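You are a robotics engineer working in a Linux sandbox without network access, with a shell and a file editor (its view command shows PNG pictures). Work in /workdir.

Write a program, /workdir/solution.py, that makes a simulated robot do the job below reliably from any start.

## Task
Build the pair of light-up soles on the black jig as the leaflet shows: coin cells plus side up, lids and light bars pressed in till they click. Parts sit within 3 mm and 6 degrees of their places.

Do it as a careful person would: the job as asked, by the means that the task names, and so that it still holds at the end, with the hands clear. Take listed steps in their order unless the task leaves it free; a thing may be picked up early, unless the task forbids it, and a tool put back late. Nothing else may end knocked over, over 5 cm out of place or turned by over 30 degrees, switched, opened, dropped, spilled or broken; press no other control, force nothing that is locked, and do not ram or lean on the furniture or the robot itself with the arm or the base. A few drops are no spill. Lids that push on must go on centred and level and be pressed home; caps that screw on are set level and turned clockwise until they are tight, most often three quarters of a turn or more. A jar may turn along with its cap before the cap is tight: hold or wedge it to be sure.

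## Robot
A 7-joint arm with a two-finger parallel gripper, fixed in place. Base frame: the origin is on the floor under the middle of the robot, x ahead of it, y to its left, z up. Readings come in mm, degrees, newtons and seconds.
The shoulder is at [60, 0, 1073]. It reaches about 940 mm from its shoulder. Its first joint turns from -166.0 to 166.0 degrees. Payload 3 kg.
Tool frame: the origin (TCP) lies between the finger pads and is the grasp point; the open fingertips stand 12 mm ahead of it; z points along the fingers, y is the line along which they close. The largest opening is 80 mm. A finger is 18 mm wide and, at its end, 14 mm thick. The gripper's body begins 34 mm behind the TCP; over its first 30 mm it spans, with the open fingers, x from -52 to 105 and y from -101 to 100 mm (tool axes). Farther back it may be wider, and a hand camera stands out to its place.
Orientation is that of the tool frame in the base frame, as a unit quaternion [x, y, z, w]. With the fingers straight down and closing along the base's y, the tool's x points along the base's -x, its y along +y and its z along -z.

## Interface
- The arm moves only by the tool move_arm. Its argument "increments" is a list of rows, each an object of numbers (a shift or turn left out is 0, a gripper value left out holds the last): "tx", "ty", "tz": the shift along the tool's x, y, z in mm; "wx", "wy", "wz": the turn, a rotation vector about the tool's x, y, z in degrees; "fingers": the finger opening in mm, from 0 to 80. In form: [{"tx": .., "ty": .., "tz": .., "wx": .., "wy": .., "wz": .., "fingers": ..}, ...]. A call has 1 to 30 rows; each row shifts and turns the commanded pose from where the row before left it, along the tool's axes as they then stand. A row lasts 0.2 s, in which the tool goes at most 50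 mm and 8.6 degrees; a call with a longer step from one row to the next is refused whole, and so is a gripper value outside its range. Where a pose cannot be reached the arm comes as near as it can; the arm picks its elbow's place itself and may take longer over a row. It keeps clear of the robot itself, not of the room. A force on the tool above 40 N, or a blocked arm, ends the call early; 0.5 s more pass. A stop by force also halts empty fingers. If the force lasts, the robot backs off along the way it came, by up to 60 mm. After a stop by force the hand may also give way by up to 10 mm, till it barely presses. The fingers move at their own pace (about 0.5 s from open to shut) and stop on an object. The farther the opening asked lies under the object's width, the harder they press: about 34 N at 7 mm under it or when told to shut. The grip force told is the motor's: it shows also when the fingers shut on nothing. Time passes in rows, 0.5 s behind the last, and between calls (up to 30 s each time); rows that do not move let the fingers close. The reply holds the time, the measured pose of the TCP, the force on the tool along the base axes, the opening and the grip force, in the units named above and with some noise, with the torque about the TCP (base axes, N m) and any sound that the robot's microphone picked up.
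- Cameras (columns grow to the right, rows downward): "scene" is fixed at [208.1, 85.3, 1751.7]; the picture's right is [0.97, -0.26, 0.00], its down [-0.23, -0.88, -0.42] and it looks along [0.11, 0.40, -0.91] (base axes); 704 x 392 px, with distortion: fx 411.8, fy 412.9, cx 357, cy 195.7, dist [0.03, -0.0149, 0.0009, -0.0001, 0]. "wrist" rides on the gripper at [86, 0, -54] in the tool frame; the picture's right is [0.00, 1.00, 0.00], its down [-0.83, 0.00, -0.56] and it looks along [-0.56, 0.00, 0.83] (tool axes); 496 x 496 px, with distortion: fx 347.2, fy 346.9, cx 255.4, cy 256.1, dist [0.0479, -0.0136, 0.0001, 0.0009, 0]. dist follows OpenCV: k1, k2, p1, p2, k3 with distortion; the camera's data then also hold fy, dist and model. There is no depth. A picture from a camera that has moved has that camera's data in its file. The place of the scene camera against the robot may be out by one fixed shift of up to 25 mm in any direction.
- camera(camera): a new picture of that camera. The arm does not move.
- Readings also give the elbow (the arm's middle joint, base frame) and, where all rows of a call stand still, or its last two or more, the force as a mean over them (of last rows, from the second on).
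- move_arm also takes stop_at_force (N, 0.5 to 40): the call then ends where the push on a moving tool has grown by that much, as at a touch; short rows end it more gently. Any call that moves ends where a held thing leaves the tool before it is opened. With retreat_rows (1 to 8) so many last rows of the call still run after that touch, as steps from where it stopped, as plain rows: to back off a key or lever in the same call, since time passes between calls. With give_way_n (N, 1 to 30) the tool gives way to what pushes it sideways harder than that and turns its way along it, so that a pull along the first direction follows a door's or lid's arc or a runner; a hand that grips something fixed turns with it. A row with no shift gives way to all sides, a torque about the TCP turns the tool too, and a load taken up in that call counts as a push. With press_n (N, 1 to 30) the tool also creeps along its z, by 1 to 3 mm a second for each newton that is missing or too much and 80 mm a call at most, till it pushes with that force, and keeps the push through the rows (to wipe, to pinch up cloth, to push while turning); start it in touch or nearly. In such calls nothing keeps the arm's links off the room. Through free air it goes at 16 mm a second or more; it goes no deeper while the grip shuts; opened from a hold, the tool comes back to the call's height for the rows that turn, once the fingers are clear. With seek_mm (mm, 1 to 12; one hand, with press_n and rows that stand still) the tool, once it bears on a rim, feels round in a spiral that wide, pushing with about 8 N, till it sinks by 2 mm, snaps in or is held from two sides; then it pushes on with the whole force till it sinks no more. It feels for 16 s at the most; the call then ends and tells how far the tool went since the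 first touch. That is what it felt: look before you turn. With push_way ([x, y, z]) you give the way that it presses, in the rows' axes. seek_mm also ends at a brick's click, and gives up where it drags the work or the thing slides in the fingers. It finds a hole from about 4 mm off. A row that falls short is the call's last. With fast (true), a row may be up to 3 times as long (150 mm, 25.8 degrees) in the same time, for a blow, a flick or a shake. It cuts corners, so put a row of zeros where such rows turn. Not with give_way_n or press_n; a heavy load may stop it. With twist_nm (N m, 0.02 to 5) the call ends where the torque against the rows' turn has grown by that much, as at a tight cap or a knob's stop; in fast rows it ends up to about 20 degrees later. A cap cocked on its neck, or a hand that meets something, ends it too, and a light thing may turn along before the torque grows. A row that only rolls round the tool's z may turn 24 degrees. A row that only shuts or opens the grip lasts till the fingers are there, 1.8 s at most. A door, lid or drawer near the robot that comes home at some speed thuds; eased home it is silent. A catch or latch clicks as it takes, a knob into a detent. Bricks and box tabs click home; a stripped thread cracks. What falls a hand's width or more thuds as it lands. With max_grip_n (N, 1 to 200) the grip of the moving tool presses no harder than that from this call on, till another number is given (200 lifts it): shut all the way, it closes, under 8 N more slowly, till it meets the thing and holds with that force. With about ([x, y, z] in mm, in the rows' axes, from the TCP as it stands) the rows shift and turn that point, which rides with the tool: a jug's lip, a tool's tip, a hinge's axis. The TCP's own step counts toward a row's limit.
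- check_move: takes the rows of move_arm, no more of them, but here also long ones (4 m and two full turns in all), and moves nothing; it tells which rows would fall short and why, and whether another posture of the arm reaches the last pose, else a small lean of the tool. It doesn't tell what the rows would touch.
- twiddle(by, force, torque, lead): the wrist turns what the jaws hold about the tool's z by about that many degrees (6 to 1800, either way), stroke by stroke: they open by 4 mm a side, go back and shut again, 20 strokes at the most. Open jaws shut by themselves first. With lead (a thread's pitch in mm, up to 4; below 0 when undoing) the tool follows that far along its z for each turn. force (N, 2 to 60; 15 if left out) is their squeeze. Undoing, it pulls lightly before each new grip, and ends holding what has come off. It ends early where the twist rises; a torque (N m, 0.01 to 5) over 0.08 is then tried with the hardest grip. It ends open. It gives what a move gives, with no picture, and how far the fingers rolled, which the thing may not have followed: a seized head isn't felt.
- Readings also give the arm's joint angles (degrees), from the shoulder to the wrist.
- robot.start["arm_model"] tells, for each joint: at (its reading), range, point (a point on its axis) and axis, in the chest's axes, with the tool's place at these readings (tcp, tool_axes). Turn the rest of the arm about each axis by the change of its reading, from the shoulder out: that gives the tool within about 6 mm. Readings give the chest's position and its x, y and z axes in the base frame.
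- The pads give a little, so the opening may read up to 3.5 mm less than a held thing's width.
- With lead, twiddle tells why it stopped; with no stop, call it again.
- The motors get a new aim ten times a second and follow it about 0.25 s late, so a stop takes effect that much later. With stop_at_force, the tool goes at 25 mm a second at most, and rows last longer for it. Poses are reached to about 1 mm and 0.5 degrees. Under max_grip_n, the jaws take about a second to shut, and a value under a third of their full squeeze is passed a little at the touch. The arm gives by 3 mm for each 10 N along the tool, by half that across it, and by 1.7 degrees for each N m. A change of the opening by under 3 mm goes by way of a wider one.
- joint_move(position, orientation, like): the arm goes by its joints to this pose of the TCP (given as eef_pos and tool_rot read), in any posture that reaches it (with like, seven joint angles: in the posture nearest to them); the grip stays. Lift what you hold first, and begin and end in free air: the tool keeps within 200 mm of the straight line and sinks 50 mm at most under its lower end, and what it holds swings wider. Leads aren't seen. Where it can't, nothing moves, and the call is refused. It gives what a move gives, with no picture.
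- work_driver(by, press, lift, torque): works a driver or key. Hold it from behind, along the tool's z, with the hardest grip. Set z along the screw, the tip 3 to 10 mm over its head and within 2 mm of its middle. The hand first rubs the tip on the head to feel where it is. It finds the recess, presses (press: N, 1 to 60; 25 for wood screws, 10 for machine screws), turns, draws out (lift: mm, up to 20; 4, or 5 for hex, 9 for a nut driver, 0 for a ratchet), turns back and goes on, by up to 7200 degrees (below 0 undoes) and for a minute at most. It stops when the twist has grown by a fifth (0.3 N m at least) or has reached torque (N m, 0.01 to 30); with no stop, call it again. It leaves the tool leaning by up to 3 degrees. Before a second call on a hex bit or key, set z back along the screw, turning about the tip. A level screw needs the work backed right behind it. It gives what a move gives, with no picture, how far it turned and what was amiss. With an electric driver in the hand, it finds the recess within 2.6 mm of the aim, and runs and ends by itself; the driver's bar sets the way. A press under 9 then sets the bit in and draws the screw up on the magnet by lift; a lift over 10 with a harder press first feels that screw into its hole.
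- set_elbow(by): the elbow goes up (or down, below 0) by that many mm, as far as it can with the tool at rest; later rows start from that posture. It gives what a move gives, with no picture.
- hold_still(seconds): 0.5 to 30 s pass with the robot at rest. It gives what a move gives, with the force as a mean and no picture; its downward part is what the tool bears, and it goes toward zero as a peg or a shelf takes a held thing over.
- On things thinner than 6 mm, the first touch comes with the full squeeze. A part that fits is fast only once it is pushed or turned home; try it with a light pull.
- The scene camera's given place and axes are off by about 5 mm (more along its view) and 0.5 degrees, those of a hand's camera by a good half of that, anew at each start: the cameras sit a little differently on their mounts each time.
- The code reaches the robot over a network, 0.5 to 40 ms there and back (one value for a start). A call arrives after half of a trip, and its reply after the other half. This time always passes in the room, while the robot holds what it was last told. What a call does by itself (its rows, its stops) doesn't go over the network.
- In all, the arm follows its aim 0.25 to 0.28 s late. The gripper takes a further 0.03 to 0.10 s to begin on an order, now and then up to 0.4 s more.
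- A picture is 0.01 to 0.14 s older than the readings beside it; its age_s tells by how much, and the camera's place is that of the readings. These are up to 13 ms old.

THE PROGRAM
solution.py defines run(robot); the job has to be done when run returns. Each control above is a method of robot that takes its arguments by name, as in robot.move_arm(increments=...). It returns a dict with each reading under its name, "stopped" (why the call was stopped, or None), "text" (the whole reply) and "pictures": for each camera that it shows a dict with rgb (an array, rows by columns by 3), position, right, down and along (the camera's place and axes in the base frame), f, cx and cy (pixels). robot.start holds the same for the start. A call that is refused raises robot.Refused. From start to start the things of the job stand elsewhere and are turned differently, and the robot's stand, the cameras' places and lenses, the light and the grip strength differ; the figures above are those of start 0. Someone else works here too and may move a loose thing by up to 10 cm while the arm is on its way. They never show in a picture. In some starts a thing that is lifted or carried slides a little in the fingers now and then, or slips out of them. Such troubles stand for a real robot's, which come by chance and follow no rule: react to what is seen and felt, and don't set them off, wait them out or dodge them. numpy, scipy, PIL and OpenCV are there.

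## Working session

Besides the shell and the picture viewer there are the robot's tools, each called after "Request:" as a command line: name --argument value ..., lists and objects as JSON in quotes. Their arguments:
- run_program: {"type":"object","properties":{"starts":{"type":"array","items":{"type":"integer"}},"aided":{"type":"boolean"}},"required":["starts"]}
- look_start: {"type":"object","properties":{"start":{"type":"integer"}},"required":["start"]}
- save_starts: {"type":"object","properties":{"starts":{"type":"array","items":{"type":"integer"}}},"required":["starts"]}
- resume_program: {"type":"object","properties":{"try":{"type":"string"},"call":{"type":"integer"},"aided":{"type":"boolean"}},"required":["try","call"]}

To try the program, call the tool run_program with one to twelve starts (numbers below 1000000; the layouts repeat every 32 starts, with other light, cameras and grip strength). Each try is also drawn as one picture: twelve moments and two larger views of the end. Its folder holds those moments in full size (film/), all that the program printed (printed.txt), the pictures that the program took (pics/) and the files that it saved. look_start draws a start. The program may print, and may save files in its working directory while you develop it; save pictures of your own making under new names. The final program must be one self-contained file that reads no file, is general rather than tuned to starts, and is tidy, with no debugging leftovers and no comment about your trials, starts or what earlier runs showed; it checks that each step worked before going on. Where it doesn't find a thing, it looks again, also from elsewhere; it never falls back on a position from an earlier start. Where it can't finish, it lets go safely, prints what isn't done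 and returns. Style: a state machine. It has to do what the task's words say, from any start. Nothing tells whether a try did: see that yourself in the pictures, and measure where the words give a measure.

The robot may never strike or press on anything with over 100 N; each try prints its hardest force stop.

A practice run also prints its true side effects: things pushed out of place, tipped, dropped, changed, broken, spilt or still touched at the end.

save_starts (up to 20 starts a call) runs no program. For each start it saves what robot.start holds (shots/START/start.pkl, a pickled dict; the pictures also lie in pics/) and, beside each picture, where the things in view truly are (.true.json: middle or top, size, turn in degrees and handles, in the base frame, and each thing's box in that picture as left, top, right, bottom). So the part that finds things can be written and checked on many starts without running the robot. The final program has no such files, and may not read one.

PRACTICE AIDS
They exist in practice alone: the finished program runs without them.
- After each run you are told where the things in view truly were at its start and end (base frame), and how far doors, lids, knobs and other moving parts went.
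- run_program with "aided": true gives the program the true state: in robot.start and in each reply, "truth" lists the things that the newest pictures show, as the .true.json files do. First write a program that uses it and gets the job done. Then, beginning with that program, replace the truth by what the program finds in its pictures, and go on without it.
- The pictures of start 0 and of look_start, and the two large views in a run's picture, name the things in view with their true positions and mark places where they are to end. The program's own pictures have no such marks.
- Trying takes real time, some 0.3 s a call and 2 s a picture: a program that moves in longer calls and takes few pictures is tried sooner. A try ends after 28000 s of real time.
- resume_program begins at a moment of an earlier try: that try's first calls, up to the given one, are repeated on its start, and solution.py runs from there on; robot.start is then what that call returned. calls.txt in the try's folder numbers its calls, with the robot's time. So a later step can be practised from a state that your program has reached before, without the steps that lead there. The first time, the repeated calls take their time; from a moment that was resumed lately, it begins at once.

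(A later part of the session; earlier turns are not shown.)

```bash
cd /workdir && cat src/h_job.py
```

```text
# ---------------------------------------------------------------- the job

ROUGH_JIG_HEIGHT = 750.0
HOVER, CARRY_HEIGHT = 58.0, 50.0
HOPS = ((0, 0), (0, 0.5), (0, -0.4), (-0.7, 0), (0.7, 0), (0, 1.2), (0, -1.2), (-0.7, 0.7), (0.7, 0.7),
        (0, 2.2), (0, -2.2), (1.7, 0), (-1.7, 0))
MOST_STATES = 120


class GiveUp(Exception):
    """The job cannot go on."""


class Setback(Exception):
    """The step in hand went wrong and has to be taken up anew."""


def level_axes(pose):
    return level((0, 0, 0), yaw_of(pose))[:3, :3]


class Job:
    """The state machine. A state is a method that returns the next one.

    part: the part being worked on; held: its pose in the tool's frame while it is in the fingers.
    clues: places where it may be if it is lost; shunned: grasps of it that have failed.
    touches: how much higher than the pictures told the fingers have felt the parts built in so far.
    """

    def __init__(self, robot):
        self.robot, self.arm = robot, Arm(robot)
        self.plan = leaflet()
        self.steps = list(self.plan)
        self.room = self.table_tint = None
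        self.views = []
        self.part = self.grasp = self.held = self.turn = None
        self.clues, self.shunned = [], []
        self.touches = []
        self.inspections = [30, -45, 60, 0]

    def run(self):
        state = self.locate_jig
        try:
            while state:
                if self.steps:
                    self.step.effort += 1
                    if self.step.effort > MOST_STATES:
                        raise GiveUp(f"the {self.step.name} would not go in")
                try:
                    state = state()
                except Setback as trouble:
                    print(f"{self.step.name}: {trouble}")
                    note("!!", trouble)
                    state = self.recover
        except (GiveUp, self.robot.Refused) as reason:
            self.withdraw()
            print(f"Stopped: {reason}. Not done: {', '.join(step.name for step in self.steps) or 'the last check'}.")

    # ---- the step in hand

    @property
    def step(self):
        return self.steps[0]

    @property
    def base(self):
        return self.step.on.part if self.step.on else self.room.jig

    @property
    def seat(self):
        return self.base.pose @ self.step.offset

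    @property
    def seated_tool(self):
        """The tool's pose with the held part on its seat."""
        return self.seat @ self.turn @ inverse(self.held)

    # ---- moving and looking

    def route(self, goal, fingers):
        arm = self.arm
        if self.room is None or self.room.bench is None:
            return arm.arc(arm.aim, goal)
        if self.held is None:
            return self.room.route(goal, max(arm.opening, fingers or 0))
        return self.room.route(goal, arm.opening, apply(self.held, self.part.kind.hull[::3]), 25)

    def travel(self, goal, fingers=None):
        arm = self.arm
        if self.held is None:
            arm.raise_elbow()
        for last in (False, True):
            path = [arm.aim] + self.route(goal, fingers)
            stopped = arm.follow(path[1:], fingers)
            self.check_hold(path)
            if not stopped:
                return
            if last or stopped != FELL_SHORT:
                raise (Setback if self.room and self.room.parts and self.steps else GiveUp)(stopped)
            arm.unwind()

    def rise(self, height):
        """Brings the fingertips, or the foot of what they hold, up to a height over the table."""
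        arm = self.arm
        low = arm.aim[2, 3] - FINGERTIP if self.held is None else self.part.kind.lowest(arm.aim @ self.held)
        if low < self.room.table + height - 1:
            arm.ease(shifted(arm.aim, (self.room.table + height - low) * UP), step=10)

    def check_hold(self, path=()):
        """Raises a setback if the part has left the fingers, which shows a few rows late on a path."""
        if self.held is not None and abs(self.arm.opening + 1 - self.grasp.width) > min(3.5, 0.6 * self.grasp.width):
            tool = self.arm.tool
            if path:
                tool = path[max(0, np.argmin([np.linalg.norm(pose - tool) for pose in path]) - 2)]
            self.clues.insert(0, apply(tool @ self.held, self.part.kind.middle))
            if self.arm.opening < 1.5:
                self.held = None
            raise Setback("it slipped from the fingers" if self.held is None else "it turned in the fingers")

    def release(self):
        self.part.pose, self.held = self.arm.tool @ self.held, None
        self.clues.insert(0, self.part.middle)
        self.arm.let_go()

    def look(self):
        view = self.arm.look()
        if self.table_tint is not None:
            view.sort_colours(self.table_tint)
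        return view

    def look_at(self, target, *ways):
        """Pictures of a place, one for each (turn, slant, distance) that can be had."""
        views = []
        for way in ways:
            pose = self.room.vantage(target, *way)
            if pose is not None:
                self.travel(pose, fingers=80)
                views.append(self.look())
        return views

    def shades(self, kind, middle):
        """The boxes of the parts that may hide one of this kind at this point."""
        return [(part.pose, part.kind.low, part.kind.high - UP * (part.kind is CASE)) for part in self.room.parts
                if 1 < np.linalg.norm(part.middle - middle) < part.kind.radius + kind.radius + 30]

    def track(self, part, views):
        """Brings a resting part's pose up to date; returns whether the pictures show it there."""
        kind = part.kind
        shape = kind.seated if part.base else kind.shape
        shades = self.shades(kind, part.middle) if shape is kind.shape else []
        if self.held is not None:
            shades.append((views[0].tool @ self.held, self.part.kind.low - 1, self.part.kind.high + 1))
        slack = (1.5, 1.5, 0.02, 0.02, 0.02, 3 if shape is kind.shape and kind.period else 0.01)
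        guesses = [part.pose] + search(shape, [part.pose], lattice(3, 0, 0.75), views, shades)
        pose, support = max((fit(shape, guess, views, slack, (3, 2, 1.5), shades=shades) for guess in guesses),
                            key=lambda result: result[1])
        if support < 0.7 and shape is kind.shape and not kind.is_sole:
            pose, support = max((pose, support), fit(shape.silhouette(), pose, views, slack, (2, 1.5), shades=shades),
                                key=lambda result: result[1])
        note("track", kind, pose, support, (inverse(part.pose) @ pose)[:2, 3], yaw_of(inverse(part.pose) @ pose))
        seen = support > (0.55 if kind.period else 0.45)
        if seen:
            self.room.relocate(part, pose)
        return seen

    def track_sole(self, view):
        """Follows the sole being worked on, which has some play between the jig's pins."""
        for part in self.base.stack:
            if part.kind.is_sole and unit(view.eye - self.seat[:3, 3])[2] > 0.5:
                self.track(part, [view])

    def has_slid(self, view):
        """Brings the held part's pose up to date; returns whether it has moved much in the fingers."""
        kind, before = self.part.kind, self.held
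        self.held = inverse(view.tool) @ follow_in_hand(kind, view.tool @ before, view)
        change = inverse(before) @ self.held
        slid = np.linalg.norm(apply(change, kind.middle) - kind.middle) > 2 or np.linalg.norm(turn_of(change)) > 4
        note("!! slid" if slid else "in hand", kind, view.tool @ self.held, apply(self.held, kind.middle) - apply(before, kind.middle), turn_of(self.held @ inverse(before)))
        return slid

    # ---- states: getting to know the table

    def locate_jig(self):
        arm = self.arm
        home = at_height(arm.aim, max(arm.aim[2, 3], ROUGH_JIG_HEIGHT + 340))
        arm.move(home, fingers=80)
        for swing in (0, -55, -110, 40):
            self.travel(level(arm.shoulder, swing) @ level(-arm.shoulder) @ home)
            views = [View(picture) for picture in self.robot.start["pictures"].values()] if swing == 0 else [arm.overview(), arm.look()]
            jig, score = max((find_jig(view, ROUGH_JIG_HEIGHT) for view in views), key=lambda result: result[1])
            if score > 0.3:
                self.room = Room(arm, jig)
                self.views = self.look_at(jig[:3, 3], (0, 25, 420))
                jig, score = find_jig(self.views[0], ROUGH_JIG_HEIGHT) if self.views else (None, 0)
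            if score > 0.3:
                self.room, view = Room(arm, jig), self.views[0]
                ring = np.vstack([rectangle(JIG_SIDE + more, JIG_SIDE + more, step=4)[0] for more in (30, 50, 70)])
                ring = apply(self.room.jig.pose, lifted(ring, 0))
                self.table_tint = np.median(view.colours(view.project(ring[view.sees(ring)]), view.tint), 0)
                view.sort_colours(self.table_tint)
                return self.survey
        raise GiveUp("the jig is nowhere to be seen")

    def sweep(self, turn=0, slant=10):
        """Pictures of the table round the jig."""
        return [view for x, y in ((290, -130), (290, 130), (0, 130), (0, -150), (-290, -130), (-290, 130))
                for view in self.look_at(apply(self.room.jig.pose, (x, y, 0)), (turn, slant, 390))]

    def survey(self):
        self.views += self.sweep()
        self.room.chart(self.views)
        for x, y in ((-470, 110), (-470, -150), (470, -150), (470, 110)):
            place = apply(self.room.jig.pose, (x, y, 0))
            if self.room.bench.edge_distance(place) > 0:
                self.views += self.look_at(place, (0, 5, 390))
        return self.calibrate_camera

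    def calibrate_camera(self):
        arm, jig = self.arm, shifted(self.room.jig.pose, JIG_THICK * UP)
        for more in (0, 25):
            views = self.look_at(jig[:3, 3], *[(turn, slant, distance + more) for turn, slant, distance in (
                (0, 10, 250), (-85, 34, 220), (-40, 50, 190), (0, 40, 170), (45, 50, 190), (90, 34, 220), (125, 12, 250))])
            arm.learn_mount()
            found, arm.mount_error, misfit = calibrate(self.views[:1] + views, shifted(jig, arm.reading_shift))
            note("calibrated", misfit, found[:3, 3] - arm.reading_shift)
            if misfit < 0.25:
                self.views = [arm.correct(view) for view in self.views + views]
                self.room = Room(arm, shifted(found, -arm.reading_shift))
                return self.take_stock
        raise GiveUp("the hand camera's pictures of the jig do not agree")

    def take_stock(self):
        """Lists the parts on the table; while some are missing, looks it over from another side."""
        room = self.room
        for other_side in ((55, 26), (-55, 26), None):
            views = [view for view in self.views if view.eye[2] > room.table + 240]
            room.parts = [Part(kind, pose) for kind, count in KIT.items()
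                          for pose in identify(kind, views, room.jig.pose, 520)[:count]]
            complete = len(room.parts) == sum(KIT.values())
            room.parts += [Part(CELL, shifted(part.pose, POST_TOP * UP)) for part in room.parts if part.kind is BOARD]
            room.chart(self.views)
            note("stock" if complete or not other_side else "!! short", len(room.parts))
            if complete or not other_side:
                return self.choose
            self.views += self.sweep(*other_side)

    # ---- states: one step of the leaflet

    def choose(self):
        loose = [part for part in self.room.parts if part.kind is self.step.kind and not part.built_in]
        loose.sort(key=lambda part: gap(part.pose, self.seat))
        for part in [self.part] if self.part in loose else loose:
            self.part, self.clues = part, [part.middle]
            self.grasp = choose_grasp(self.room, part, self.seat, self.base, self.shunned, 5.0 * self.step.misses)
            if self.grasp:
                note("==", self.step.name, self.part.pose[:3, 3], "pitch", 180 - tilt_of(part.pose @ self.grasp.tool), "twist", self.arm.twist(self.part.pose @ self.grasp.tool), "width", self.grasp.width)
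                return self.approach
        if not loose:
            return self.seek
        self.step.misses += 1
        raise (Setback if self.step.misses < 3 else GiveUp)(f"the fingers cannot get at the {self.step.kind.name}")

    def approach(self):
        part, planned = self.part, self.part.pose
        self.shunned.append(planned @ self.grasp.tool)
        self.travel(self.arm.drawn_in(shifted(planned @ self.grasp.tool, HOVER * UP)), fingers=self.grasp.opening)
        self.shunned.pop()
        if not self.track(part, [self.look()]):
            raise Setback("it is not where it was")
        moved = gap(planned, part.pose) > 4 or abs(yaw_of(part.pose @ inverse(planned))) > 6
        return self.choose if moved else self.pick

    def pick(self):
        arm, part = self.arm, self.part
        tool = part.pose @ self.grasp.tool
        self.shunned.append(tool)
        arm.ease(shifted(tool, 26 * UP), step=8)
        if arm.home_in(shifted(tool, 5 * UP), 0.8, step=4, stop_at_force=4.0):
            raise Setback("the hand met something on its way down")
        arm.ease(tool, step=2.5, stop_at_force=4.0)
        if arm.tool[2, 3] - tool[2, 3] > 0.1 * part.kind.size[2]:
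            arm.ease(shifted(tool, -0.2 * UP), stop_at_force=4.0)
        note("at", (inverse(tool) @ arm.tool)[:3, 3])
        if arm.grip(0) or abs(arm.opening + 1 - self.grasp.width) > min(2.5, 0.5 * self.grasp.width):
            arm.grip(self.grasp.opening)
            raise Setback("the fingers did not get it")

        # The fingers centre and square the part, and may squeeze it up a little.
        view, planned = self.look(), self.grasp.held
        self.held = shifted(planned, (inverse(view.tool) @ tool)[:3, 3] * (1, 0, 1))
        pose, axes = view.tool @ self.held, level_axes(view.tool)
        lean = 2.5 if tilt_of(part.pose) > 1 or not part.kind.period else 0.1
        slack = (1, 0.7, 0.3, lean, lean, 1.5) if part.kind.is_sole else (0.25, 0.03, 0.7, lean, lean, 0.3)
        raised = search(part.kind.shape, [pose], np.outer(np.arange(-1, 3.1, 0.25), UP), [view])[0]
        fits = [fit(part.kind.shape, guess, [view], slack, (3, 2, 1.5), axes) for guess in (pose, raised)]
        pose, support = fits[int(fits[1][1] > fits[0][1] + 0.12)]
        if support > 0.5:
            self.held = inverse(view.tool) @ pose
        note("gripped", part.kind, pose, arm.opening, support, self.held[:3, 3] - planned[:3, 3])
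        self.room.parts.remove(part)
        part.base = None
        if self.near_seat(part.pose):
            # It only needs shifting, and a lid that has caught its case must not draw it out.
            self.turn = level((0, 0, 0), round(yaw_of(inverse(self.seat) @ part.pose) / (part.kind.period or 1)) * (part.kind.period or 1))
            self.shunned.pop()
            return self.insert
        self.rise(max(CARRY_HEIGHT, part.kind.lowest(part.pose) - self.room.table + 15))
        self.check_hold()
        self.shunned.pop()
        return self.carry

    def carry(self):
        ways = seatings(self.room, self.part.kind, self.held, self.grasp.width, self.seat, self.base)
        if not ways:
            return self.set_down
        self.turn = inverse(self.seat) @ ways[0][1]
        self.travel(at_height(ways[0][1], self.room.table + CARRY_HEIGHT) @ inverse(self.held))
        view = self.look()
        if self.has_slid(view):
            return self.carry
        self.track_sole(view)
        return self.insert

    def insert(self):
        """Lowers the part into its place; where it meets a rim, lifts it and tries a little aside."""
        arm, part, step = self.arm, self.part, self.step
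        arm.heard = ""
        arm.ease(shifted(self.seated_tool, (step.depth + 4) * UP))
        for aside in HOPS:
            self.check_hold()
            view = self.look()
            if self.has_slid(view):
                self.rise(CARRY_HEIGHT)
                return self.carry
            self.track_sole(view)
            tool = shifted(self.seated_tool, level_axes(self.seat) @ (*aside, 0))
            # The fingertips stop short of a deep pocket's rim, and the part drops the rest of the way.
            foot = protrusion(self.held, min(self.grasp.width + 2 * FINGER_THICK, self.base.kind.size[0]))
            short = max(step.rim - foot + np.clip(foot / 2, 0.3, 0.7), -2.0 * step.clicks)
            blocked = False
            for height in sorted({step.depth + 1, max(step.rim + 1, 3)}, reverse=True):
                blocked = blocked or arm.home_in(shifted(tool, max(height, short) * UP), 0.35, step=1.5, stop_at_force=3.5)
            blocked = blocked or arm.ease(shifted(tool, short * UP), step=1, give=2.0, stop_at_force=5.0)
            self.check_hold()
            left = arm.tool[2, 3] - tool[2, 3] - max(short, 0)
            note("down", (inverse(self.seat) @ arm.tool @ self.held)[:3, 3], "left", left, bool(blocked), np.array(arm.reading["contact_force"]), arm.heard)
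            if arm.heard or left < 1.2:
                self.release()
                arm.ease(shifted(arm.aim, 25 * UP), step=10)
                self.room.parts.append(part)
                return self.check
            note("!! hop")
            arm.ease(shifted(arm.aim, 2.5 * UP))
        self.rise(CARRY_HEIGHT)
        return self.set_down

    def near_seat(self, pose):
        """Whether a part lies upright at its seat, if not yet all the way in."""
        miss, period = inverse(self.seat) @ pose, self.step.kind.period
        return (np.hypot(*miss[:2, 3]) < 3 and miss[2, 3] < self.step.depth + 1 and tilt_of(miss) < 11
                and (not period or abs(wrap(yaw_of(miss), period)) < 6))

    def pressing_pose(self):
        """The tool's pose with the shut fingers on the seated part."""
        kind = self.step.kind
        top = (0, kind.grip_y, max(kind.size[2], self.step.depth) + FINGERTIP)
        return min((self.seat @ hand_pose(top, heading) for heading in (90, 270)),
                   key=lambda pose: abs(self.arm.twist(pose) - EASY_TWIST))

    def hover(self):
        """Brings the shut fingers over the seat and returns a picture from there."""
        self.travel(shifted(self.pressing_pose(), 45 * UP), fingers=0)
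        view = self.look()
        self.track_sole(view)
        return view

    def check(self):
        part, step = self.part, self.step
        part.pose, part.base = self.seat, self.base
        view = self.hover()
        if not self.track(part, [view]) or (part.kind is CELL and not looks_right(CELL, part.pose, [view])):
            raise Setback("it does not lie in its place")
        step.placings += 1
        if part.kind.is_sole and gap(part.pose, self.seat) > (1.4 if step.placings < 3 else 2.4):
            return self.choose
        if gap(part.pose, self.seat) > 2.5:
            raise Setback("it lies beside its place")
        return self.press

    def press(self):
        arm, part, step, tool = self.arm, self.part, self.step, self.pressing_pose()
        arm.ease(shifted(tool, 10 * UP), step=10)
        arm.ease(shifted(tool, -3 * UP), step=1.5, stop_at_force=3.0)
        usual, margin = (np.median(self.touches), 0.8) if self.touches else (0.0, 1.5)
        for force in (12.0, 25.0) if step.clicks else (4.0, 10.0):
            arm.follow([arm.aim] * 4, rest=0, press_n=force)
            proud = arm.tool[2, 3] - tool[2, 3] - usual
            note("pressed", force, proud, arm.heard)
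            if proud > 4 or (proud < margin and (arm.heard or force > 20 or not step.clicks)):
                break
        arm.ease(shifted(tool, 25 * UP), step=10)
        if not -2 < proud < margin:
            step.jammed = True
            raise Setback("it does not go home")
        self.touches.append(usual + proud)
        if part.kind is not CASE and not part.kind.is_sole:
            part.pose = self.seat
        part.base, part.built_in, step.part = self.base, True, part
        self.steps.pop(0)
        self.part, self.clues, self.shunned = None, [], []
        return self.choose if self.steps else self.inspect

    def inspect(self):
        """A last look at all that shows of the work; what is out of place is done again."""
        room, turn = self.room, self.inspections.pop()
        views = self.look_at(room.jig.middle + SOLE_TOP * UP, (turn + 40, 20, 250), (turn, 8, 260))
        for step in self.plan:
            part = step.part
            seat = (step.on.part if step.on else room.jig).pose @ step.offset
            if step.kind in (CASE, CELL):
                continue
            seen = self.track(part, views)
            note("final", step.name, (inverse(seat) @ part.pose)[:2, 3])
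            if seen and gap(part.pose, seat) < 2.4:
                continue
            self.steps, self.part, self.clues = [step], part, [part.middle]
            if not self.inspections or (step.kind.is_sole and not seen):
                raise GiveUp(f"the last look does not show the {step.name} in its place")
            return self.centre_sole if step.kind.is_sole else self.recover
        print("Both soles are built.")
        return None

    def centre_sole(self):
        """Slides a built sole, which the work on it has shifted, back onto its outline."""
        arm, sole = self.arm, self.part
        grasp = choose_grasp(self.room, sole, self.seat, self.base)
        if grasp:
            tool = sole.pose @ grasp.tool
            note("!! centre sole")
            self.travel(shifted(tool, 45 * UP), fingers=grasp.opening)
            if not arm.home_in(tool, 0.5, step=4, stop_at_force=4.0):
                arm.grip(0)
                arm.home_in(at_height(self.seat @ grasp.tool, arm.aim[2, 3]), 0.4, step=1, stop_at_force=8.0)
                self.room.relocate(sole, self.seat)
                arm.let_go()
            self.rise(CARRY_HEIGHT)
        self.steps = []
        return self.inspect

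    # ---- states: when something has gone amiss

    def set_down(self):
        """Lays the held part on a free spot of the table, to be taken anew."""
        arm, room, kind = self.arm, self.room, self.part.kind
        self.check_hold()
        tool = free_spot(room, kind, self.held, arm.opening)
        if tool is None:
            raise GiveUp(f"there is no room to lay the {kind.name} down")
        note("!! set down", tool[:3, 3], 180 - tilt_of(tool))
        self.travel(shifted(tool, 40 * UP))
        self.lay_down()
        self.clues = self.clues[:1]
        return self.choose if self.examine(self.part.middle, self.part.pose) else self.seek

    def lay_down(self):
        """Lowers what is held till it touches, and lets go."""
        arm = self.arm
        arm.ease(at_height(arm.aim, self.room.table), step=2, stop_at_force=3.0)
        self.release()
        self.rise(CARRY_HEIGHT)

    def recover(self):
        room, part = self.room, self.part
        self.rise(CARRY_HEIGHT)
        if self.held is not None:
            self.grasp.width = self.arm.opening + 1
            return self.set_down
        if part in room.parts:
            gone = (part, room.board_under(part) if part.kind is CELL else None)
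            room.parts = [other for other in room.parts if other not in gone]
        return self.seek

    def seek(self):
        """Looks for a part that is not among the known ones: at the clues first, then all over the table."""
        room = self.room
        clues = self.clues or [room.jig.middle]
        others = [place for place in apply(room.jig.pose, grid(range(-440, 441, 220), (-190, 0, 190), (0,)))
                  if room.bench.edge_distance(place + 60 * unit(room.jig.middle - place)) > 0]
        searched = []
        for place in clues + sorted(others, key=lambda place: np.linalg.norm(place - clues[0])):
            place = np.array([*place[:2], room.table])
            if all(np.linalg.norm(place - other) > 70 for other in searched):
                searched.append(place)
                views = self.look_for_part(place, (-45, 26, 280), (0, 6, 290), (50, 26, 280))
                if views and any(self.examine(middle) for middle in self.sightings(views, place, 170)):
                    jammed, self.step.jammed = self.step.jammed, False
                    if jammed or not self.near_seat(self.part.pose):
                        return self.choose
                    self.hover()
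                    return self.press
        raise GiveUp(f"no {self.step.kind.name} is to be found")

    def look_for_part(self, target, *ways):
        """Pictures in which the known parts no longer count as having the missing one's colour."""
        views, kind = self.look_at(target, *ways), self.step.kind
        for view in views:
            for part in self.room.parts:
                if kind.colour and part.kind.colour == kind.colour:
                    view.paint(view.masks[kind.colour], apply(part.pose, part.kind.hull), 0)
        return views

    def sightings(self, views, place, half):
        """The middles at which pictures of a place may show the missing part, the likeliest first."""
        room, kind = self.room, self.step.kind
        table = level((*place[:2], room.table))
        if kind is CELL:
            room.parts += [Part(BOARD, pose) for pose in identify(BOARD, views, table, half)
                           if room.board_under(Part(CELL, pose)) is None]
        rated = []
        for z in (0, 10, 21, 32) if kind.colour else ():
            for score, pose in spots(kind, views, shifted(table, z * UP), half):
                # A spot may also be the floor beyond the table's edge, or, if black, the jig.
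                middle = apply(pose, kind.middle)
                on_jig = abs(room.ground(middle) - room.table - JIG_THICK) < 0.1
                doubtful = room.bench.edge_distance(middle) < 50 or (kind is CASE and on_jig)
                rated.append((score - 0.4 * doubtful, middle))
        if kind in (CELL, CASE):
            # Their colours do not set them off from the jig.
            places = apply(table, lattice(half, 0, 1.5 if kind is CELL else 2.5))
            places[:, 2] = room.ground(places)
            places = places[(room.jig.distance(places) < 30) | (kind is CELL)]
            for middle in comb(kind, views, places) if len(places) else ():
                pose, support = locate(kind, views, middle)
                if support > 0.55:
                    rated.append((support - 0.2, apply(pose, kind.middle)))
        known = [part for part in room.parts if part.kind.colour == kind.colour]
        tried = []
        for score, middle in sorted(rated, key=lambda pair: -pair[0]):
            if (all(part.distance(middle) > 3 for part in known) and all(np.linalg.norm(middle - other) > 25 for other in tried)
                    and room.bench.distance(np.array([*middle[:2], room.table + 30])) > 0
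                    and room.bench.edge_distance(middle) > 0 and middle[2] > room.ground(middle) - 8 and len(tried) < 4):
                tried.append(middle)
                note("sighting", score, apply(inverse(room.jig.pose), middle))
                yield middle

    def examine(self, middle, expected=None):
        """Takes a close look at a place; if the missing part is there, it becomes the one being worked on."""
        room, kind = self.room, self.step.kind
        distance = 150 + 1.2 * kind.radius
        views = self.look_for_part(middle, (55, 35, distance), (0, 10, distance + 20), (-55, 35, distance))
        shades = self.shades(kind, middle)
        middle = next(self.sightings(views, middle, kind.radius + 30), middle) if views else middle
        pose, support = fit(kind.seated, self.seat, views, (1, 1, 0.5, 0.5, 0.5, 1), (3, 2, 1.5),
                            shades=shades if kind.seated is kind.shape else ())
        if gap(self.seat, frame(middle)) > 6 or support < 0.85 or not looks_right(kind, pose, views):
            pose, support = locate(kind, views, middle, shades, expected)
        if support < 0.8:
            pose, support = locate(kind, views, middle, shades, expected, leaning=True)
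        note("examined", support, *([apply(inverse(room.jig.pose) @ pose, kind.middle), tilt_of(pose)] if support else []))
        if support < 0.6:
            return False
        middle = apply(pose, kind.middle)
        if room.jig.distance(middle) < -2 or any(part.kind is kind and part.built_in and part.distance(middle) < 2.5
                                                 for part in room.parts):
            return False
        self.part = Part(kind, settle(kind, pose, support, views, room.ground(middle), shades))
        note("found", apply(inverse(room.jig.pose), self.part.middle), tilt_of(self.part.pose))
        room.parts = [part for part in room.parts if part.kind is not kind or part.built_in
                      or np.linalg.norm(part.middle - self.part.middle) > 6] + [self.part]
        if self.step.misses:
            room.bench.refine(views, [room.jig] + room.parts)
        if room.bench.distance(self.part.middle) < 2:
            room.bench.clear(self.part)
        return True

    def withdraw(self):
        """Ends the work early: lays down what is held and lifts the hand clear."""
        if self.held is not None:
            self.lay_down()
        if self.room:
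            self.rise(2 * CARRY_HEIGHT)


def run(robot):
    Job(robot).run()
```

```bash
cd /workdir && cat src/a_geom.py src/b_shapes.py src/b_zkit.py src/c_view.py
```

```text
from copy import copy
from functools import lru_cache

import cv2
import numpy as np
from scipy.interpolate import CubicSpline
from scipy.ndimage import gaussian_filter1d
from scipy.optimize import least_squares
from scipy.spatial.transform import Rotation

# ---------------------------------------------------------------- geometry
# Lengths are in mm, angles in degrees; a pose is a 4 x 4 matrix.

UP = np.array([0.0, 0.0, 1.0])


def frame(place=(0, 0, 0), turn=(0, 0, 0)):
    """The pose with this origin and rotation vector."""
    pose = np.eye(4)
    pose[:3, :3] = cv2.Rodrigues(np.radians(np.asarray(turn, float)))[0]
    pose[:3, 3] = place
    return pose


def level(place, yaw=0.0):
    return frame(place, (0, 0, yaw))


def inverse(pose):
    return np.linalg.inv(pose)


def apply(pose, points):
    return np.asarray(points, float) @ pose[:3, :3].T + pose[:3, 3]


def shifted(pose, by):
    return frame(by) @ pose


def at_height(pose, z):
    return shifted(pose, (0, 0, z - pose[2, 3]))


def turn_of(pose):
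    return Rotation.from_matrix(pose[:3, :3]).as_rotvec(degrees=True)


def yaw_of(pose):
    return np.degrees(np.arctan2(-pose[0, 1], pose[1, 1]))


def tilt_of(pose):
    return np.degrees(np.arccos(np.clip(pose[2, 2], -1, 1)))


def wrap(angle, period=360.0):
    return (angle + period / 2) % period - period / 2


def unit(vectors):
    return vectors / (np.linalg.norm(vectors, axis=-1, keepdims=True) + 1e-12)


def gap(a, b):
    """The level distance between the origins of two poses."""
    return float(np.hypot(*(a[:2, 3] - b[:2, 3])))


def lifted(points, z):
    points = np.asarray(points, float)
    return np.concatenate([points, np.full(points.shape[:-1] + (1,), float(z))], -1)


def grid(xs, ys, zs):
    return np.stack(np.meshgrid(xs, ys, zs), -1).reshape(-1, 3).astype(float)


def lattice(aside, up, step):
    """Shifts of up to so much aside and up or down."""
    flat, upright = (step * np.arange(-round(reach / step), round(reach / step) + 1) for reach in (aside, up))
    return grid(flat, flat, upright)


def turn_between(a, b):
    """The least turn that takes one direction to another, as a pose."""
    axis = np.cross(a, b)
    return frame(turn=unit(axis) * np.degrees(np.arctan2(np.linalg.norm(axis), np.dot(a, b))))


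def about(point, turn):
    """A turn (a pose) about a point."""
    return frame(point) @ turn @ frame(-np.asarray(point))


def prism_distance(aside, beyond):
    """The distance to a prism from those to its outline and to its end; below 0 inside."""
    return np.hypot(np.maximum(aside, 0), np.maximum(beyond, 0)) + np.minimum(np.maximum(aside, beyond), 0)


def behind_box(eye, points, low, high):
    """Which of the points a box hides from the eye."""
    way = np.ascontiguousarray((points - eye).T) + 1e-9
    a, b = (low - eye)[:, None] / way, (high - eye)[:, None] / way
    enter, leave = np.minimum(a, b).max(0), np.maximum(a, b).min(0)
    return (enter < leave) & (enter < 1) & (leave > 0)


# ---------------------------------------------------------------- shapes


def rectangle(width, length, middle=(0, 0), step=1.0, corner=1.0):
    """Points and anticlockwise tangents along a rectangle, short of its corners."""
    corners = np.array([(-1, -1), (1, -1), (1, 1), (-1, 1)]) * (width / 2, length / 2) + middle
    points, tangents = [], []
    for a, b in zip(corners, np.roll(corners, -1, 0)):
        side, way = np.linalg.norm(b - a), unit(b - a)
        for s in np.linspace(corner, side - corner, max(3, int(side / step))):
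            points.append(a + s * way)
            tangents.append(way)
    return np.array(points), np.array(tangents)


def circle(diameter, middle=(0, 0), step=1.0):
    angle = np.linspace(0, 2 * np.pi, int(np.pi * diameter / step), endpoint=False)
    out = np.c_[np.cos(angle), np.sin(angle)]
    return out * diameter / 2 + middle, out[:, ::-1] * (-1, 1)


def smooth_loop(knots, count):
    curve = CubicSpline(np.arange(len(knots) + 1), np.vstack([knots, knots[:1]]), bc_type="periodic")
    at = np.linspace(0, len(knots), count, endpoint=False)
    return curve(at), unit(curve(at, 1))


class Shape:
    """A part's edges as points, each with its tangent and the normals of the two faces there."""

    def __init__(self):
        self.points, self.tangents, self.face_a, self.face_b = (np.zeros((0, 3)) for _ in range(4))
        self.crisp = np.zeros(0, bool)
        self.solids = []

    def _add(self, points, tangents, face_a, face_b, crisp):
        for name, rows in zip(("points", "tangents", "face_a", "face_b"), (points, tangents, face_a, face_b)):
            setattr(self, name, np.vstack([getattr(self, name), np.broadcast_to(rows, points.shape)]))
        self.crisp = np.r_[self.crisp, np.full(len(points), crisp)]
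        return self

    def mark(self, loop, z, facing=UP):
        """A print or a pocket's rim on a level face."""
        return self._add(lifted(loop[0], z), lifted(loop[1], 0), facing, facing, True)

    def loft(self, loop_at, profile, crisp=()):
        """A body with this profile of (inset, height), from its foot up.

        The rims whose numbers are in crisp also show inside the body's outline.
        """
        steps = np.vstack([(-1, 0), unit(np.diff(np.array(profile, float), axis=0)), (1, 0)])
        for number, (inset, z) in enumerate(profile):
            points, tangents = loop_at(inset)
            out = np.cross(lifted(tangents, 0), UP)
            below, above = (out * rise + UP * run for run, rise in steps[number:number + 2])
            self._add(lifted(points, z), lifted(tangents, 0), below, above, number in crisp)
        return self

    def disc(self, diameter, profile, crisp=()):
        return self.loft(lambda inset: circle(diameter - 2 * inset), profile, crisp)

    def block(self, width, length, profile, crisp=(), blunt=0.2):
        self.loft(lambda inset: rectangle(width - 2 * inset, length - 2 * inset), profile, crisp)
        full = [z for inset, z in profile if inset == 0]
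        heights = np.arange(min(full) + 0.7, max(full) - 0.6, 1.0)
        for sx in (-1, 1):
            for sy in (-1, 1):
                corner = (sx * (width / 2 - blunt), sy * (length / 2 - blunt), 0)
                self._add(heights[:, None] * UP + corner, UP, (sx, 0, 0), (0, sy, 0), False)
        self.solids.append((np.array([-width / 2, -length / 2, min(full)]) + 0.25,
                            np.array([width / 2, length / 2, max(full)]) - 0.25))
        return self

    def silhouette(self):
        """The same shape without the edges inside its outline, which the light may wipe out."""
        plain = copy(self)
        plain.crisp = np.zeros_like(self.crisp)
        return plain

    def visible(self, pose, view, shades=()):
        """Edges that show clearly: those of the outline, and crisp ones between two well-seen faces."""
        eye = apply(inverse(pose), view.eye)
        to_eye = unit(eye - self.points)
        a, b = (self.face_a * to_eye).sum(1), (self.face_b * to_eye).sum(1)
        seen = (np.maximum(a, b) > 0) & ((np.minimum(a, b) <= 0) | (self.crisp & (np.minimum(a, b) > 0.25)))
        for low, high in self.solids:
            seen &= ~behind_box(eye, self.points, low, high)
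            seen &= self.crisp | ~behind_box(eye, self.points - 60 * to_eye, low, high)
        points = apply(pose, self.points)
        for where, low, high in shades:
            to_box = inverse(where)
            seen &= ~behind_box(apply(to_box, view.eye), apply(to_box, points), low, high)
        return seen & view.sees(points)


# ---------------------------------------------------------------- the kit
# A part's frame lies in the middle of its foot, y along its length (a sole's toe is ahead).
# The jig's frame lies in the middle of its top face.

JIG_SIDE, JIG_THICK = 222.0, 10.0
SOLE_SEAT = 51.4
RIGHT_OUTLINE = np.array([
    (-1.90, -88.94), (6.60, -88.13), (14.46, -85.23), (20.83, -79.31), (25.14, -70.66),
    (27.18, -59.29), (27.41, -45.64), (27.39, -31.57), (27.95, -17.86), (29.96, -4.20),
    (32.50, 9.65), (34.83, 23.51), (35.53, 36.54), (34.15, 48.65), (30.94, 60.42), (25.65, 71.72),
    (17.48, 81.38), (6.80, 87.01), (-4.13, 88.95), (-14.22, 87.39), (-23.06, 81.64),
    (-29.67, 72.14), (-33.45, 60.61), (-35.19, 48.53), (-35.33, 36.49), (-33.55, 23.68),
    (-30.52, 9.88), (-27.84, -4.03), (-26.74, -17.83), (-26.89, -31.57), (-27.41, -45.67),
    (-27.43, -59.24), (-25.85, -70.39), (-22.20, -78.62), (-16.80, -84.30), (-9.93, -87.46)])


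def sole_outline(side, count=120):
    """side: -1 for the left sole, 1 for the right one."""
    return smooth_loop((RIGHT_OUTLINE * (side, 1))[::side], count)


OUTLINES = (np.vstack([sole_outline(side)[0] + (side * SOLE_SEAT, 0) for side in (-1, 1)]),
            np.vstack([sole_outline(side)[1] for side in (-1, 1)]))
# Strokes of the letters L and R and of the caption, with their widths.
JIG_PRINT = [([(-58, 10), (-58, -11), (-43, -11)], 5),
             ([(42, -11), (42, 10), (57, 9), (57, 1), (50, -1), (59, -11)], 5),
             ([(-41, -104), (41, -104)], 4)]
PINS = [(-72.9, -89.0), (-31.5, -89.2), (-92.7, 42.3), (-12.2, 31.9), (-80.5, 78.7), (-26.2, 87.1),
        (72.9, -89.0), (31.5, -89.2), (93.5, 33.8), (12.0, 41.9), (80.5, 78.7), (26.2, 87.1)]
HEEL, OUTER_SLOT, INNER_SLOT, FOREFOOT = np.array([(0.1, -58.5), (16.55, -6.7), (-16.35, -6.7), (-1.4, 45.1)])
SOLE_TOP, POST_TOP = 22.0, 17.0


class Kind:
    """A kind of part.

    period: the turn after which it looks the same (0: round).
    grip: where the fingertips take it, as (y, height over its foot, width there).
    seated: the edges to go by once it is built in, where they are not its usual ones.
    """

    def __init__(self, name, colour, size, period, grip=(0, 0, 0), shape=None, outline=None, seated=None):
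        self.name, self.colour, self.period = name, colour, period
        self.shape, self.seated, self.is_sole = shape, seated or shape, outline is not None
        self.size = np.array(size, float)
        self.grip_y, self.grip_z, self.grip_width = grip
        self.middle = self.size * UP / 2
        self.low, self.high = self.middle - self.size / 2, self.middle + self.size / 2
        self.outline = (outline or (rectangle(*size[:2], step=3, corner=0) if period else circle(size[0], step=2)))[0]
        self.hull = np.vstack([lifted(self.outline, 0), lifted(self.outline, size[2])])
        self.radius = np.linalg.norm(self.outline, axis=1).max()
        self.rim = int(self.radius) + 30
        inside = np.zeros((4 * self.rim + 1, 4 * self.rim + 1), np.uint8)
        cv2.fillPoly(inside, [np.round(2 * (self.outline + self.rim)).astype(np.int32)], 1)
        self.field = (cv2.distanceTransform(1 - inside, cv2.DIST_L2, 5) - cv2.distanceTransform(inside, cv2.DIST_L2, 5)) / 2

    def aside(self, local):
        """How far points in its frame lie outside its outline."""
        near = np.clip(local[..., :2], -self.rim, self.rim)
        cell = np.round(2 * (near + self.rim)).astype(int)
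        return self.field[cell[..., 1], cell[..., 0]] + np.linalg.norm(local[..., :2] - near, axis=-1)

    def lowest(self, pose):
        return apply(pose, self.hull)[:, 2].min()


def sole_kind(name, side):
    shape, mirror = Shape(), (side, 1)
    for rim in (rectangle(30.3, 36.2, HEEL * mirror), rectangle(10.0, 44.9, OUTER_SLOT * mirror),
                rectangle(10.0, 44.9, INNER_SLOT * mirror), circle(39.1, FOREFOOT * mirror), sole_outline(side)):
        shape.mark(rim, SOLE_TOP)
    return Kind(name, "white", (71, 178.6, SOLE_TOP), 360, (-22, 11.5, 58), shape, sole_outline(side))


def bar_kind(colour):
    shape = Shape().block(8.9, 43.7, [(2.0, 0), (0, 1.7), (0, 12.1), (0.85, 12.9)])
    for y in (-14, 0, 14):
        shape.mark(rectangle(4.3, 4.3, (0, y)), 13.3)
    return Kind(colour + " light bar", colour, (8.9, 43.7, 13.3), 180, (0, 5, 8.9), shape)


JIG = Kind("jig", "black", (JIG_SIDE, JIG_SIDE, JIG_THICK), 360)
PIN = Kind("pin", None, (8, 8, 13), 0)
SOLES = {-1: sole_kind("left sole", -1), 1: sole_kind("right sole", 1)}
CASE = Kind("battery case", "black", (28.7, 34.7, 15.6), 180, (0, 5, 28.7),
            Shape().block(28.66, 34.65, [(1.16, 0), (0, 1.73), (0, 10.76)])
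            .block(24.96, 31.25, [(0, 9.76), (0, 14.2), (0.9, 15.56)]).mark(circle(21.24), 15.56),
            seated=Shape().mark(circle(21.24), 15.56).mark(circle(7.93, step=0.4), 11.95))
CELL = Kind("coin cell", None, (20, 20, 3.1), 0, (0, 0.6, 20),
            Shape().disc(20.0, [(0, 0.78), (0, 3.1)], crisp=(1,)))
BOARD = Kind("parts board", "wood", (39.5, 59.1, 7.6), 180,
             shape=Shape().block(39.5, 59.1, [(0, 0.55), (0, 7.6)], crisp=(1,)))
LID = Kind("battery lid", "yellow", (28.9, 34.8, 8.5), 180, (0, 3.0, 28.9),
           Shape().block(28.87, 34.8, [(0, 0), (0, 8.5)], crisp=(0, 1)).mark(rectangle(25.6, 31.6), 0, -UP))
RED_BAR, BLUE_BAR = bar_kind("red"), bar_kind("blue")
PAD = Kind("forefoot pad", "green", (38, 38, 11.7), 0, (0, 5.8, 38),
           Shape().disc(37.6, [(1.44, 0), (0, 2.5), (0, 9.6), (0.22, 9.9), (10, 11.3)], crisp=(0,)))
KIT = {SOLES[-1]: 1, SOLES[1]: 1, CASE: 2, BOARD: 2, LID: 2, RED_BAR: 2, BLUE_BAR: 2, PAD: 2}


class Step:
    """One part of the leaflet's plan: it goes into the part of the step 'on', its foot at this offset.

    depth: how far it sinks from where it may first touch; rim: how deep its foot ends under the fingers' level.
    """

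    def __init__(self, kind, side, on, place, height, clicks=False, depth=None):
        self.kind, self.on, self.clicks = kind, on, clicks
        self.offset = level((place[0] * side, place[1], height))
        self.name = kind.name if on is None else f"{kind.name} in the {SOLES[side].name}"
        self.rim = on.kind.size[2] - height if on else 0.0
        self.depth = depth or self.rim
        self.part = None
        self.effort, self.placings, self.misses, self.jammed = 0, 0, 0, False


def leaflet():
    """The steps in their order, each for the left and then the right sole."""
    sides = []
    for side in (-1, 1):
        sole = Step(SOLES[side], side, None, (SOLE_SEAT, 0), JIG_THICK, depth=PIN.size[2])
        case = Step(CASE, side, sole, HEEL, 8.7)
        sides.append([sole, case, Step(CELL, side, case, (0, 0), 12.0),
                      Step(LID, side, sole, HEEL, 20.0, clicks=True, depth=4.3),
                      Step(RED_BAR, side, sole, OUTER_SLOT, 13.9, clicks=True),
                      Step(BLUE_BAR, side, sole, INNER_SLOT, 13.9, clicks=True),
                      Step(PAD, side, sole, FOREFOOT, 15.7)])
    return [step for pair in zip(*sides) for step in pair]


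# ---------------------------------------------------------------- pictures


def camera_pose(picture):
    u, _, vt = np.linalg.svd(np.array([picture[k] for k in ("right", "down", "along")], float).T)
    pose = frame(picture["position"])
    pose[:3, :3] = u @ vt
    return pose


class View:
    """A picture with its camera; for the hand camera also the tool's pose and opening."""

    def __init__(self, picture, tool=None, opening=None):
        self.rgb = np.asarray(picture["rgb"], np.uint8)
        self.told = camera_pose(picture)
        self.pose = self.told
        self.focal = np.array([picture["f"], picture.get("fy", picture["f"])], float)
        self.middle = np.array([picture["cx"], picture["cy"]], float)
        self.dist = np.array(picture.get("dist", np.zeros(5)), float)
        self.size = np.array(self.rgb.shape[1::-1])
        self.tool, self.opening = tool, opening
        self.masks = {}

    @property
    def eye(self):
        return self.pose[:3, 3]

    def project(self, points):
        q = (points - self.eye) @ self.pose[:3, :3]
        depth = np.maximum(q[..., 2], 1e-3)
        x, y = np.clip(q[..., 0] / depth, -1.5, 1.5), np.clip(q[..., 1] / depth, -1.5, 1.5)
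        k1, k2, p1, p2, k3 = self.dist
        r = x * x + y * y
        s = np.minimum(r, 2.0)
        gain = 1 + s * (k1 + s * (k2 + s * k3))
        u = x * gain + 2 * p1 * x * y + p2 * (r + 2 * x * x)
        v = y * gain + 2 * p2 * x * y + p1 * (r + 2 * y * y)
        return np.stack([u, v], -1) * self.focal + self.middle

    def on_plane(self, pixels, z):
        """Where the rays through these pixels meet the level plane at height z."""
        matrix = np.diag([*self.focal, 1.0])
        matrix[:2, 2] = self.middle
        flat = cv2.undistortPoints(np.asarray(pixels, float).reshape(-1, 1, 2), matrix, self.dist)
        rays = lifted(flat[:, 0], 1) @ self.pose[:3, :3].T
        return self.eye + rays * ((z - self.eye[2]) / np.minimum(rays[:, 2:], -1e-3))

    def sees(self, points, border=4):
        """Which points lie in the picture and not behind a finger."""
        inside = abs(self.project(points) - (self.size - 1) / 2) < (self.size - 1) / 2 - border
        seen = inside[..., 0] & inside[..., 1]
        if self.tool is not None:
            to_tool = inverse(self.tool)
            eye, local = apply(to_tool, self.eye), apply(to_tool, points[seen])
            out = np.array([0, self.opening / 2, 0])
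            seen[seen] = ~np.any([behind_box(eye * mirror, local * mirror, low + out, high + out)
                                  for mirror in ((1, 1, 1), (1, -1, 1)) for low, high in FINGER_SHADE], 0)
        return seen

    def colours(self, pixels, image=None):
        """The picture's values, or those of an image of its size, at these pixels."""
        image = np.asarray(self.rgb if image is None else image, np.float32)
        flat = np.asarray(pixels, np.float32).reshape(-1, 2)
        grid = np.resize(flat, (len(flat) // 256 + 1, 256, 2))
        got = cv2.remap(image, grid, None, cv2.INTER_LINEAR, borderMode=cv2.BORDER_REPLICATE)
        return got.reshape(-1, *image.shape[2:])[:len(flat)].reshape(pixels.shape[:-1] + image.shape[2:])

    @property
    def tint(self):
        """For each pixel, the logarithms of red over green and of blue over green."""
        logs = np.log(cv2.GaussianBlur(np.float32(self.rgb), None, 0.8) + 4)
        return logs[..., ::2] - logs[..., 1:2]

    @lru_cache(maxsize=8)
    def slopes(self, colour):
        """For each pixel, the products of the slopes along rows and columns: of a mask, or of the picture."""
        image, blur = (np.dstack([self.masks[colour]] * 3) * 90, 1.5) if colour else (self.rgb, 0.7)
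        smooth = cv2.GaussianBlur(np.float32(image), None, blur)
        du, dv = (cv2.Sobel(smooth, -1, *order, scale=1 / 8) for order in ((1, 0), (0, 1)))
        return np.dstack([(du * du).sum(2), 2 * (du * dv).sum(2), (dv * dv).sum(2)])

    def sort_colours(self, table_tint):
        """Sets masks: which pixels show the bare table, and which each colour of the kit."""
        tint, light = self.tint, self.rgb[..., 1]
        like_table = np.linalg.norm(tint - table_tint, axis=2) < 0.07
        if like_table.sum() > 5000:
            table_tint, light = np.median(tint[like_table], 0), light / np.median(light[like_table])
        else:
            light = light / 160
        red, blue = np.moveaxis(tint, 2, 0)
        redder, bluer = np.moveaxis(tint - table_tint, 2, 0)
        grey = (bluer > 0.1) & (np.hypot(red, blue) < 0.2)
        masks = {
            "table": (abs(redder) < 0.045) & (bluer < 0.065) & (bluer > -0.11) & (light > 0.35),
            "white": grey & (light > 0.95),
            "black": (grey & (light < 0.7)) | (light < 0.3),
            "wood": (redder > 0.045) & (red < 0.4) & (blue < -0.1) & (blue > -3 * red),
            "yellow": (bluer < -0.13) & (red > -0.1) & (red < -0.28 * blue),
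            "green": (red < -0.15) & (blue < -0.2) & (light > 0.4),
            "red": (red > 0.22) & (blue > -0.5 * red),
            "blue": (red < -0.12) & (blue > 0.18),
            "copper": (red > 0.22) & (blue < -0.25)}
        self.masks = {name: mask.astype(np.uint8) for name, mask in masks.items()}

    def paint(self, mask, points, value):
        """Fills the part of a mask that the body with these corners covers."""
        if self.sees(points).any():
            cv2.fillConvexPoly(mask, cv2.convexHull(np.round(self.project(points)).astype(np.int32)), value)

    def across(self, points, tangents, reach):
        """Colour profiles across lines: their middles, normals, offsets in pixels, colours."""
        pixels = self.project(points)
        normals = unit(self.project(points + 0.1 * tangents) - pixels)[:, ::-1] * (1, -1)
        offsets = np.arange(-reach, reach + 0.01, PROFILE_STEP)
        return pixels, normals, offsets, self.colours(pixels[:, None] + normals[:, None] * offsets[:, None])


PROFILE_STEP = 0.25
FINGER_SHADE = [((-12, -2, -10), (12, 18, 14)), ((-14, 0, -25), (14, 30, -4)), ((-16, 0, -45), (16, 50, -20))]


def peaks(response, offsets, reach):
    """For each row, the offset and height of the best peak within reach (height 0: none)."""
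    inner = response[:, 1:-1]
    is_peak = (inner >= response[:, :-2]) & (inner > response[:, 2:]) & (abs(offsets[1:-1]) <= reach)
    best = (inner * is_peak * (1 - 0.5 * (offsets[1:-1] / reach) ** 2)).argmax(1)
    rows = np.arange(len(best))
    a, b, c = response[rows, best], response[rows, best + 1], response[rows, best + 2]
    fine = np.clip(0.5 * (a - c) / np.minimum(a - 2 * b + c, -1e-9), -1, 1)
    return offsets[best + 1] + fine * PROFILE_STEP, b * is_peak[rows, best]


def find_edges(view, points, tangents, reach):
    """The picture's edges near these model edges: pixels, normals and steepness."""
    pixels, normals, offsets, profile = view.across(points, tangents, reach + 2.5)
    slope = gaussian_filter1d(profile, 0.6 / PROFILE_STEP, axis=1, order=1, mode="nearest") / PROFILE_STEP
    # The camera blurs hue more than brightness, so a change of hue counts double.
    slope = 2 * slope - (slope @ (0.3, 0.59, 0.11))[..., None]
    offset, strength = peaks(np.linalg.norm(slope, axis=2), offsets, reach)
    shadow_gain = np.sqrt(110 / np.clip(profile.mean((1, 2)), 28, 110))
    return pixels + normals * offset[:, None], normals, strength * shadow_gain


EDGE_FLOOR = 6.0


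def fit(shape, pose, views, slack, reaches=(6, 3, 2, 1.5), axes=None, shades=()):
    """Moves a shape until its edges lie on those of the pictures.

    slack: how far the pose may be out along and about the axes (the base's unless given).
    shades: (pose, low, high) of boxes that may hide it.
    Returns the pose and the share of its visible edges that the pictures bear out.
    """
    axes = np.eye(3) if axes is None else axes
    slack = np.asarray(slack, float)
    start, change, support = pose, np.zeros(6), 0.0
    for reach in reaches:
        matches, count = [], 0
        for view in views:
            seen = shape.visible(pose, view, shades)
            count += seen.sum()
            if seen.any():
                pixels, normals, strength = find_edges(
                    view, apply(pose, shape.points[seen]), shape.tangents[seen] @ pose[:3, :3].T, reach)
                found = strength > EDGE_FLOOR
                trust = np.minimum(strength[found] / 25, 1) ** 2
                matches.append((view, shape.points[seen][found], pixels[found], normals[found], trust))
        if sum(len(m[1]) for m in matches) < 12:
            return pose, 0.0
        for scale in (reach / 2, reach / 3, reach / 4):
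            rows, misses = [], []
            for view, local, pixels, normals, _ in matches:
                points = apply(pose, local)
                at = view.project(points)
                pull = np.stack([((view.project(points + 0.1 * e) - at) * normals).sum(1) * 10
                                 for e in np.eye(3)], 1)
                rows.append(np.c_[pull @ axes, np.radians(np.cross(points - pose[:3, 3], pull)) @ axes])
                misses.append(((pixels - at) * normals).sum(1))
            rows, miss = np.vstack(rows) * slack, np.hstack(misses)
            weight = 2 * np.hstack([m[4] for m in matches]) / (1 + (miss / scale) ** 2)
            change += np.linalg.solve(rows.T * weight @ rows + np.eye(6), rows.T @ (weight * miss) - change)
            move = change * slack
            pose = frame(start[:3, 3] + axes @ move[:3], axes @ move[3:]) @ shifted(start, -start[:3, 3])
        support = (abs(miss) < 0.9).sum() / count
    return pose, support


def edge_scores(shape, poses, shifts, views, shades=(), colour=None):
    """For each pose and each shift of it, how well the shape's edges lie along those of the pictures."""
    scores = np.zeros((len(poses), len(shifts)))
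    for row, pose in zip(scores, poses):
        count = 10
        for view in views:
            chosen = np.flatnonzero(shape.visible(pose, view, shades))
            chosen = chosen[::len(chosen) // 60 + 1]
            if len(chosen):
                points = apply(pose, shape.points[chosen])
                v, u = unit(view.project(points + 0.1 * shape.tangents[chosen] @ pose[:3, :3].T)
                            - view.project(points)).T * [[-1], [1]]
                slopes = view.colours(view.project(points + shifts[:, None]), view.slopes(colour))
                across = np.maximum((slopes * np.c_[u * u, u * v, v * v]).sum(2), 0)
                whole = slopes[..., 0] + slopes[..., 2] + 1e-6
                row += ((across / whole) ** 4 * np.sqrt(across / (across + 200))).sum(1)
                count += len(chosen)
        row /= count
    return scores


def search(shape, poses, shifts, views, shades=(), colour=None):
    """The poses, best first, each with its best shift."""
    scores = edge_scores(shape, poses, shifts, views, shades, colour)
    return [shifted(poses[n], shifts[scores[n].argmax()]) for n in np.argsort(-scores.max(1))]
```

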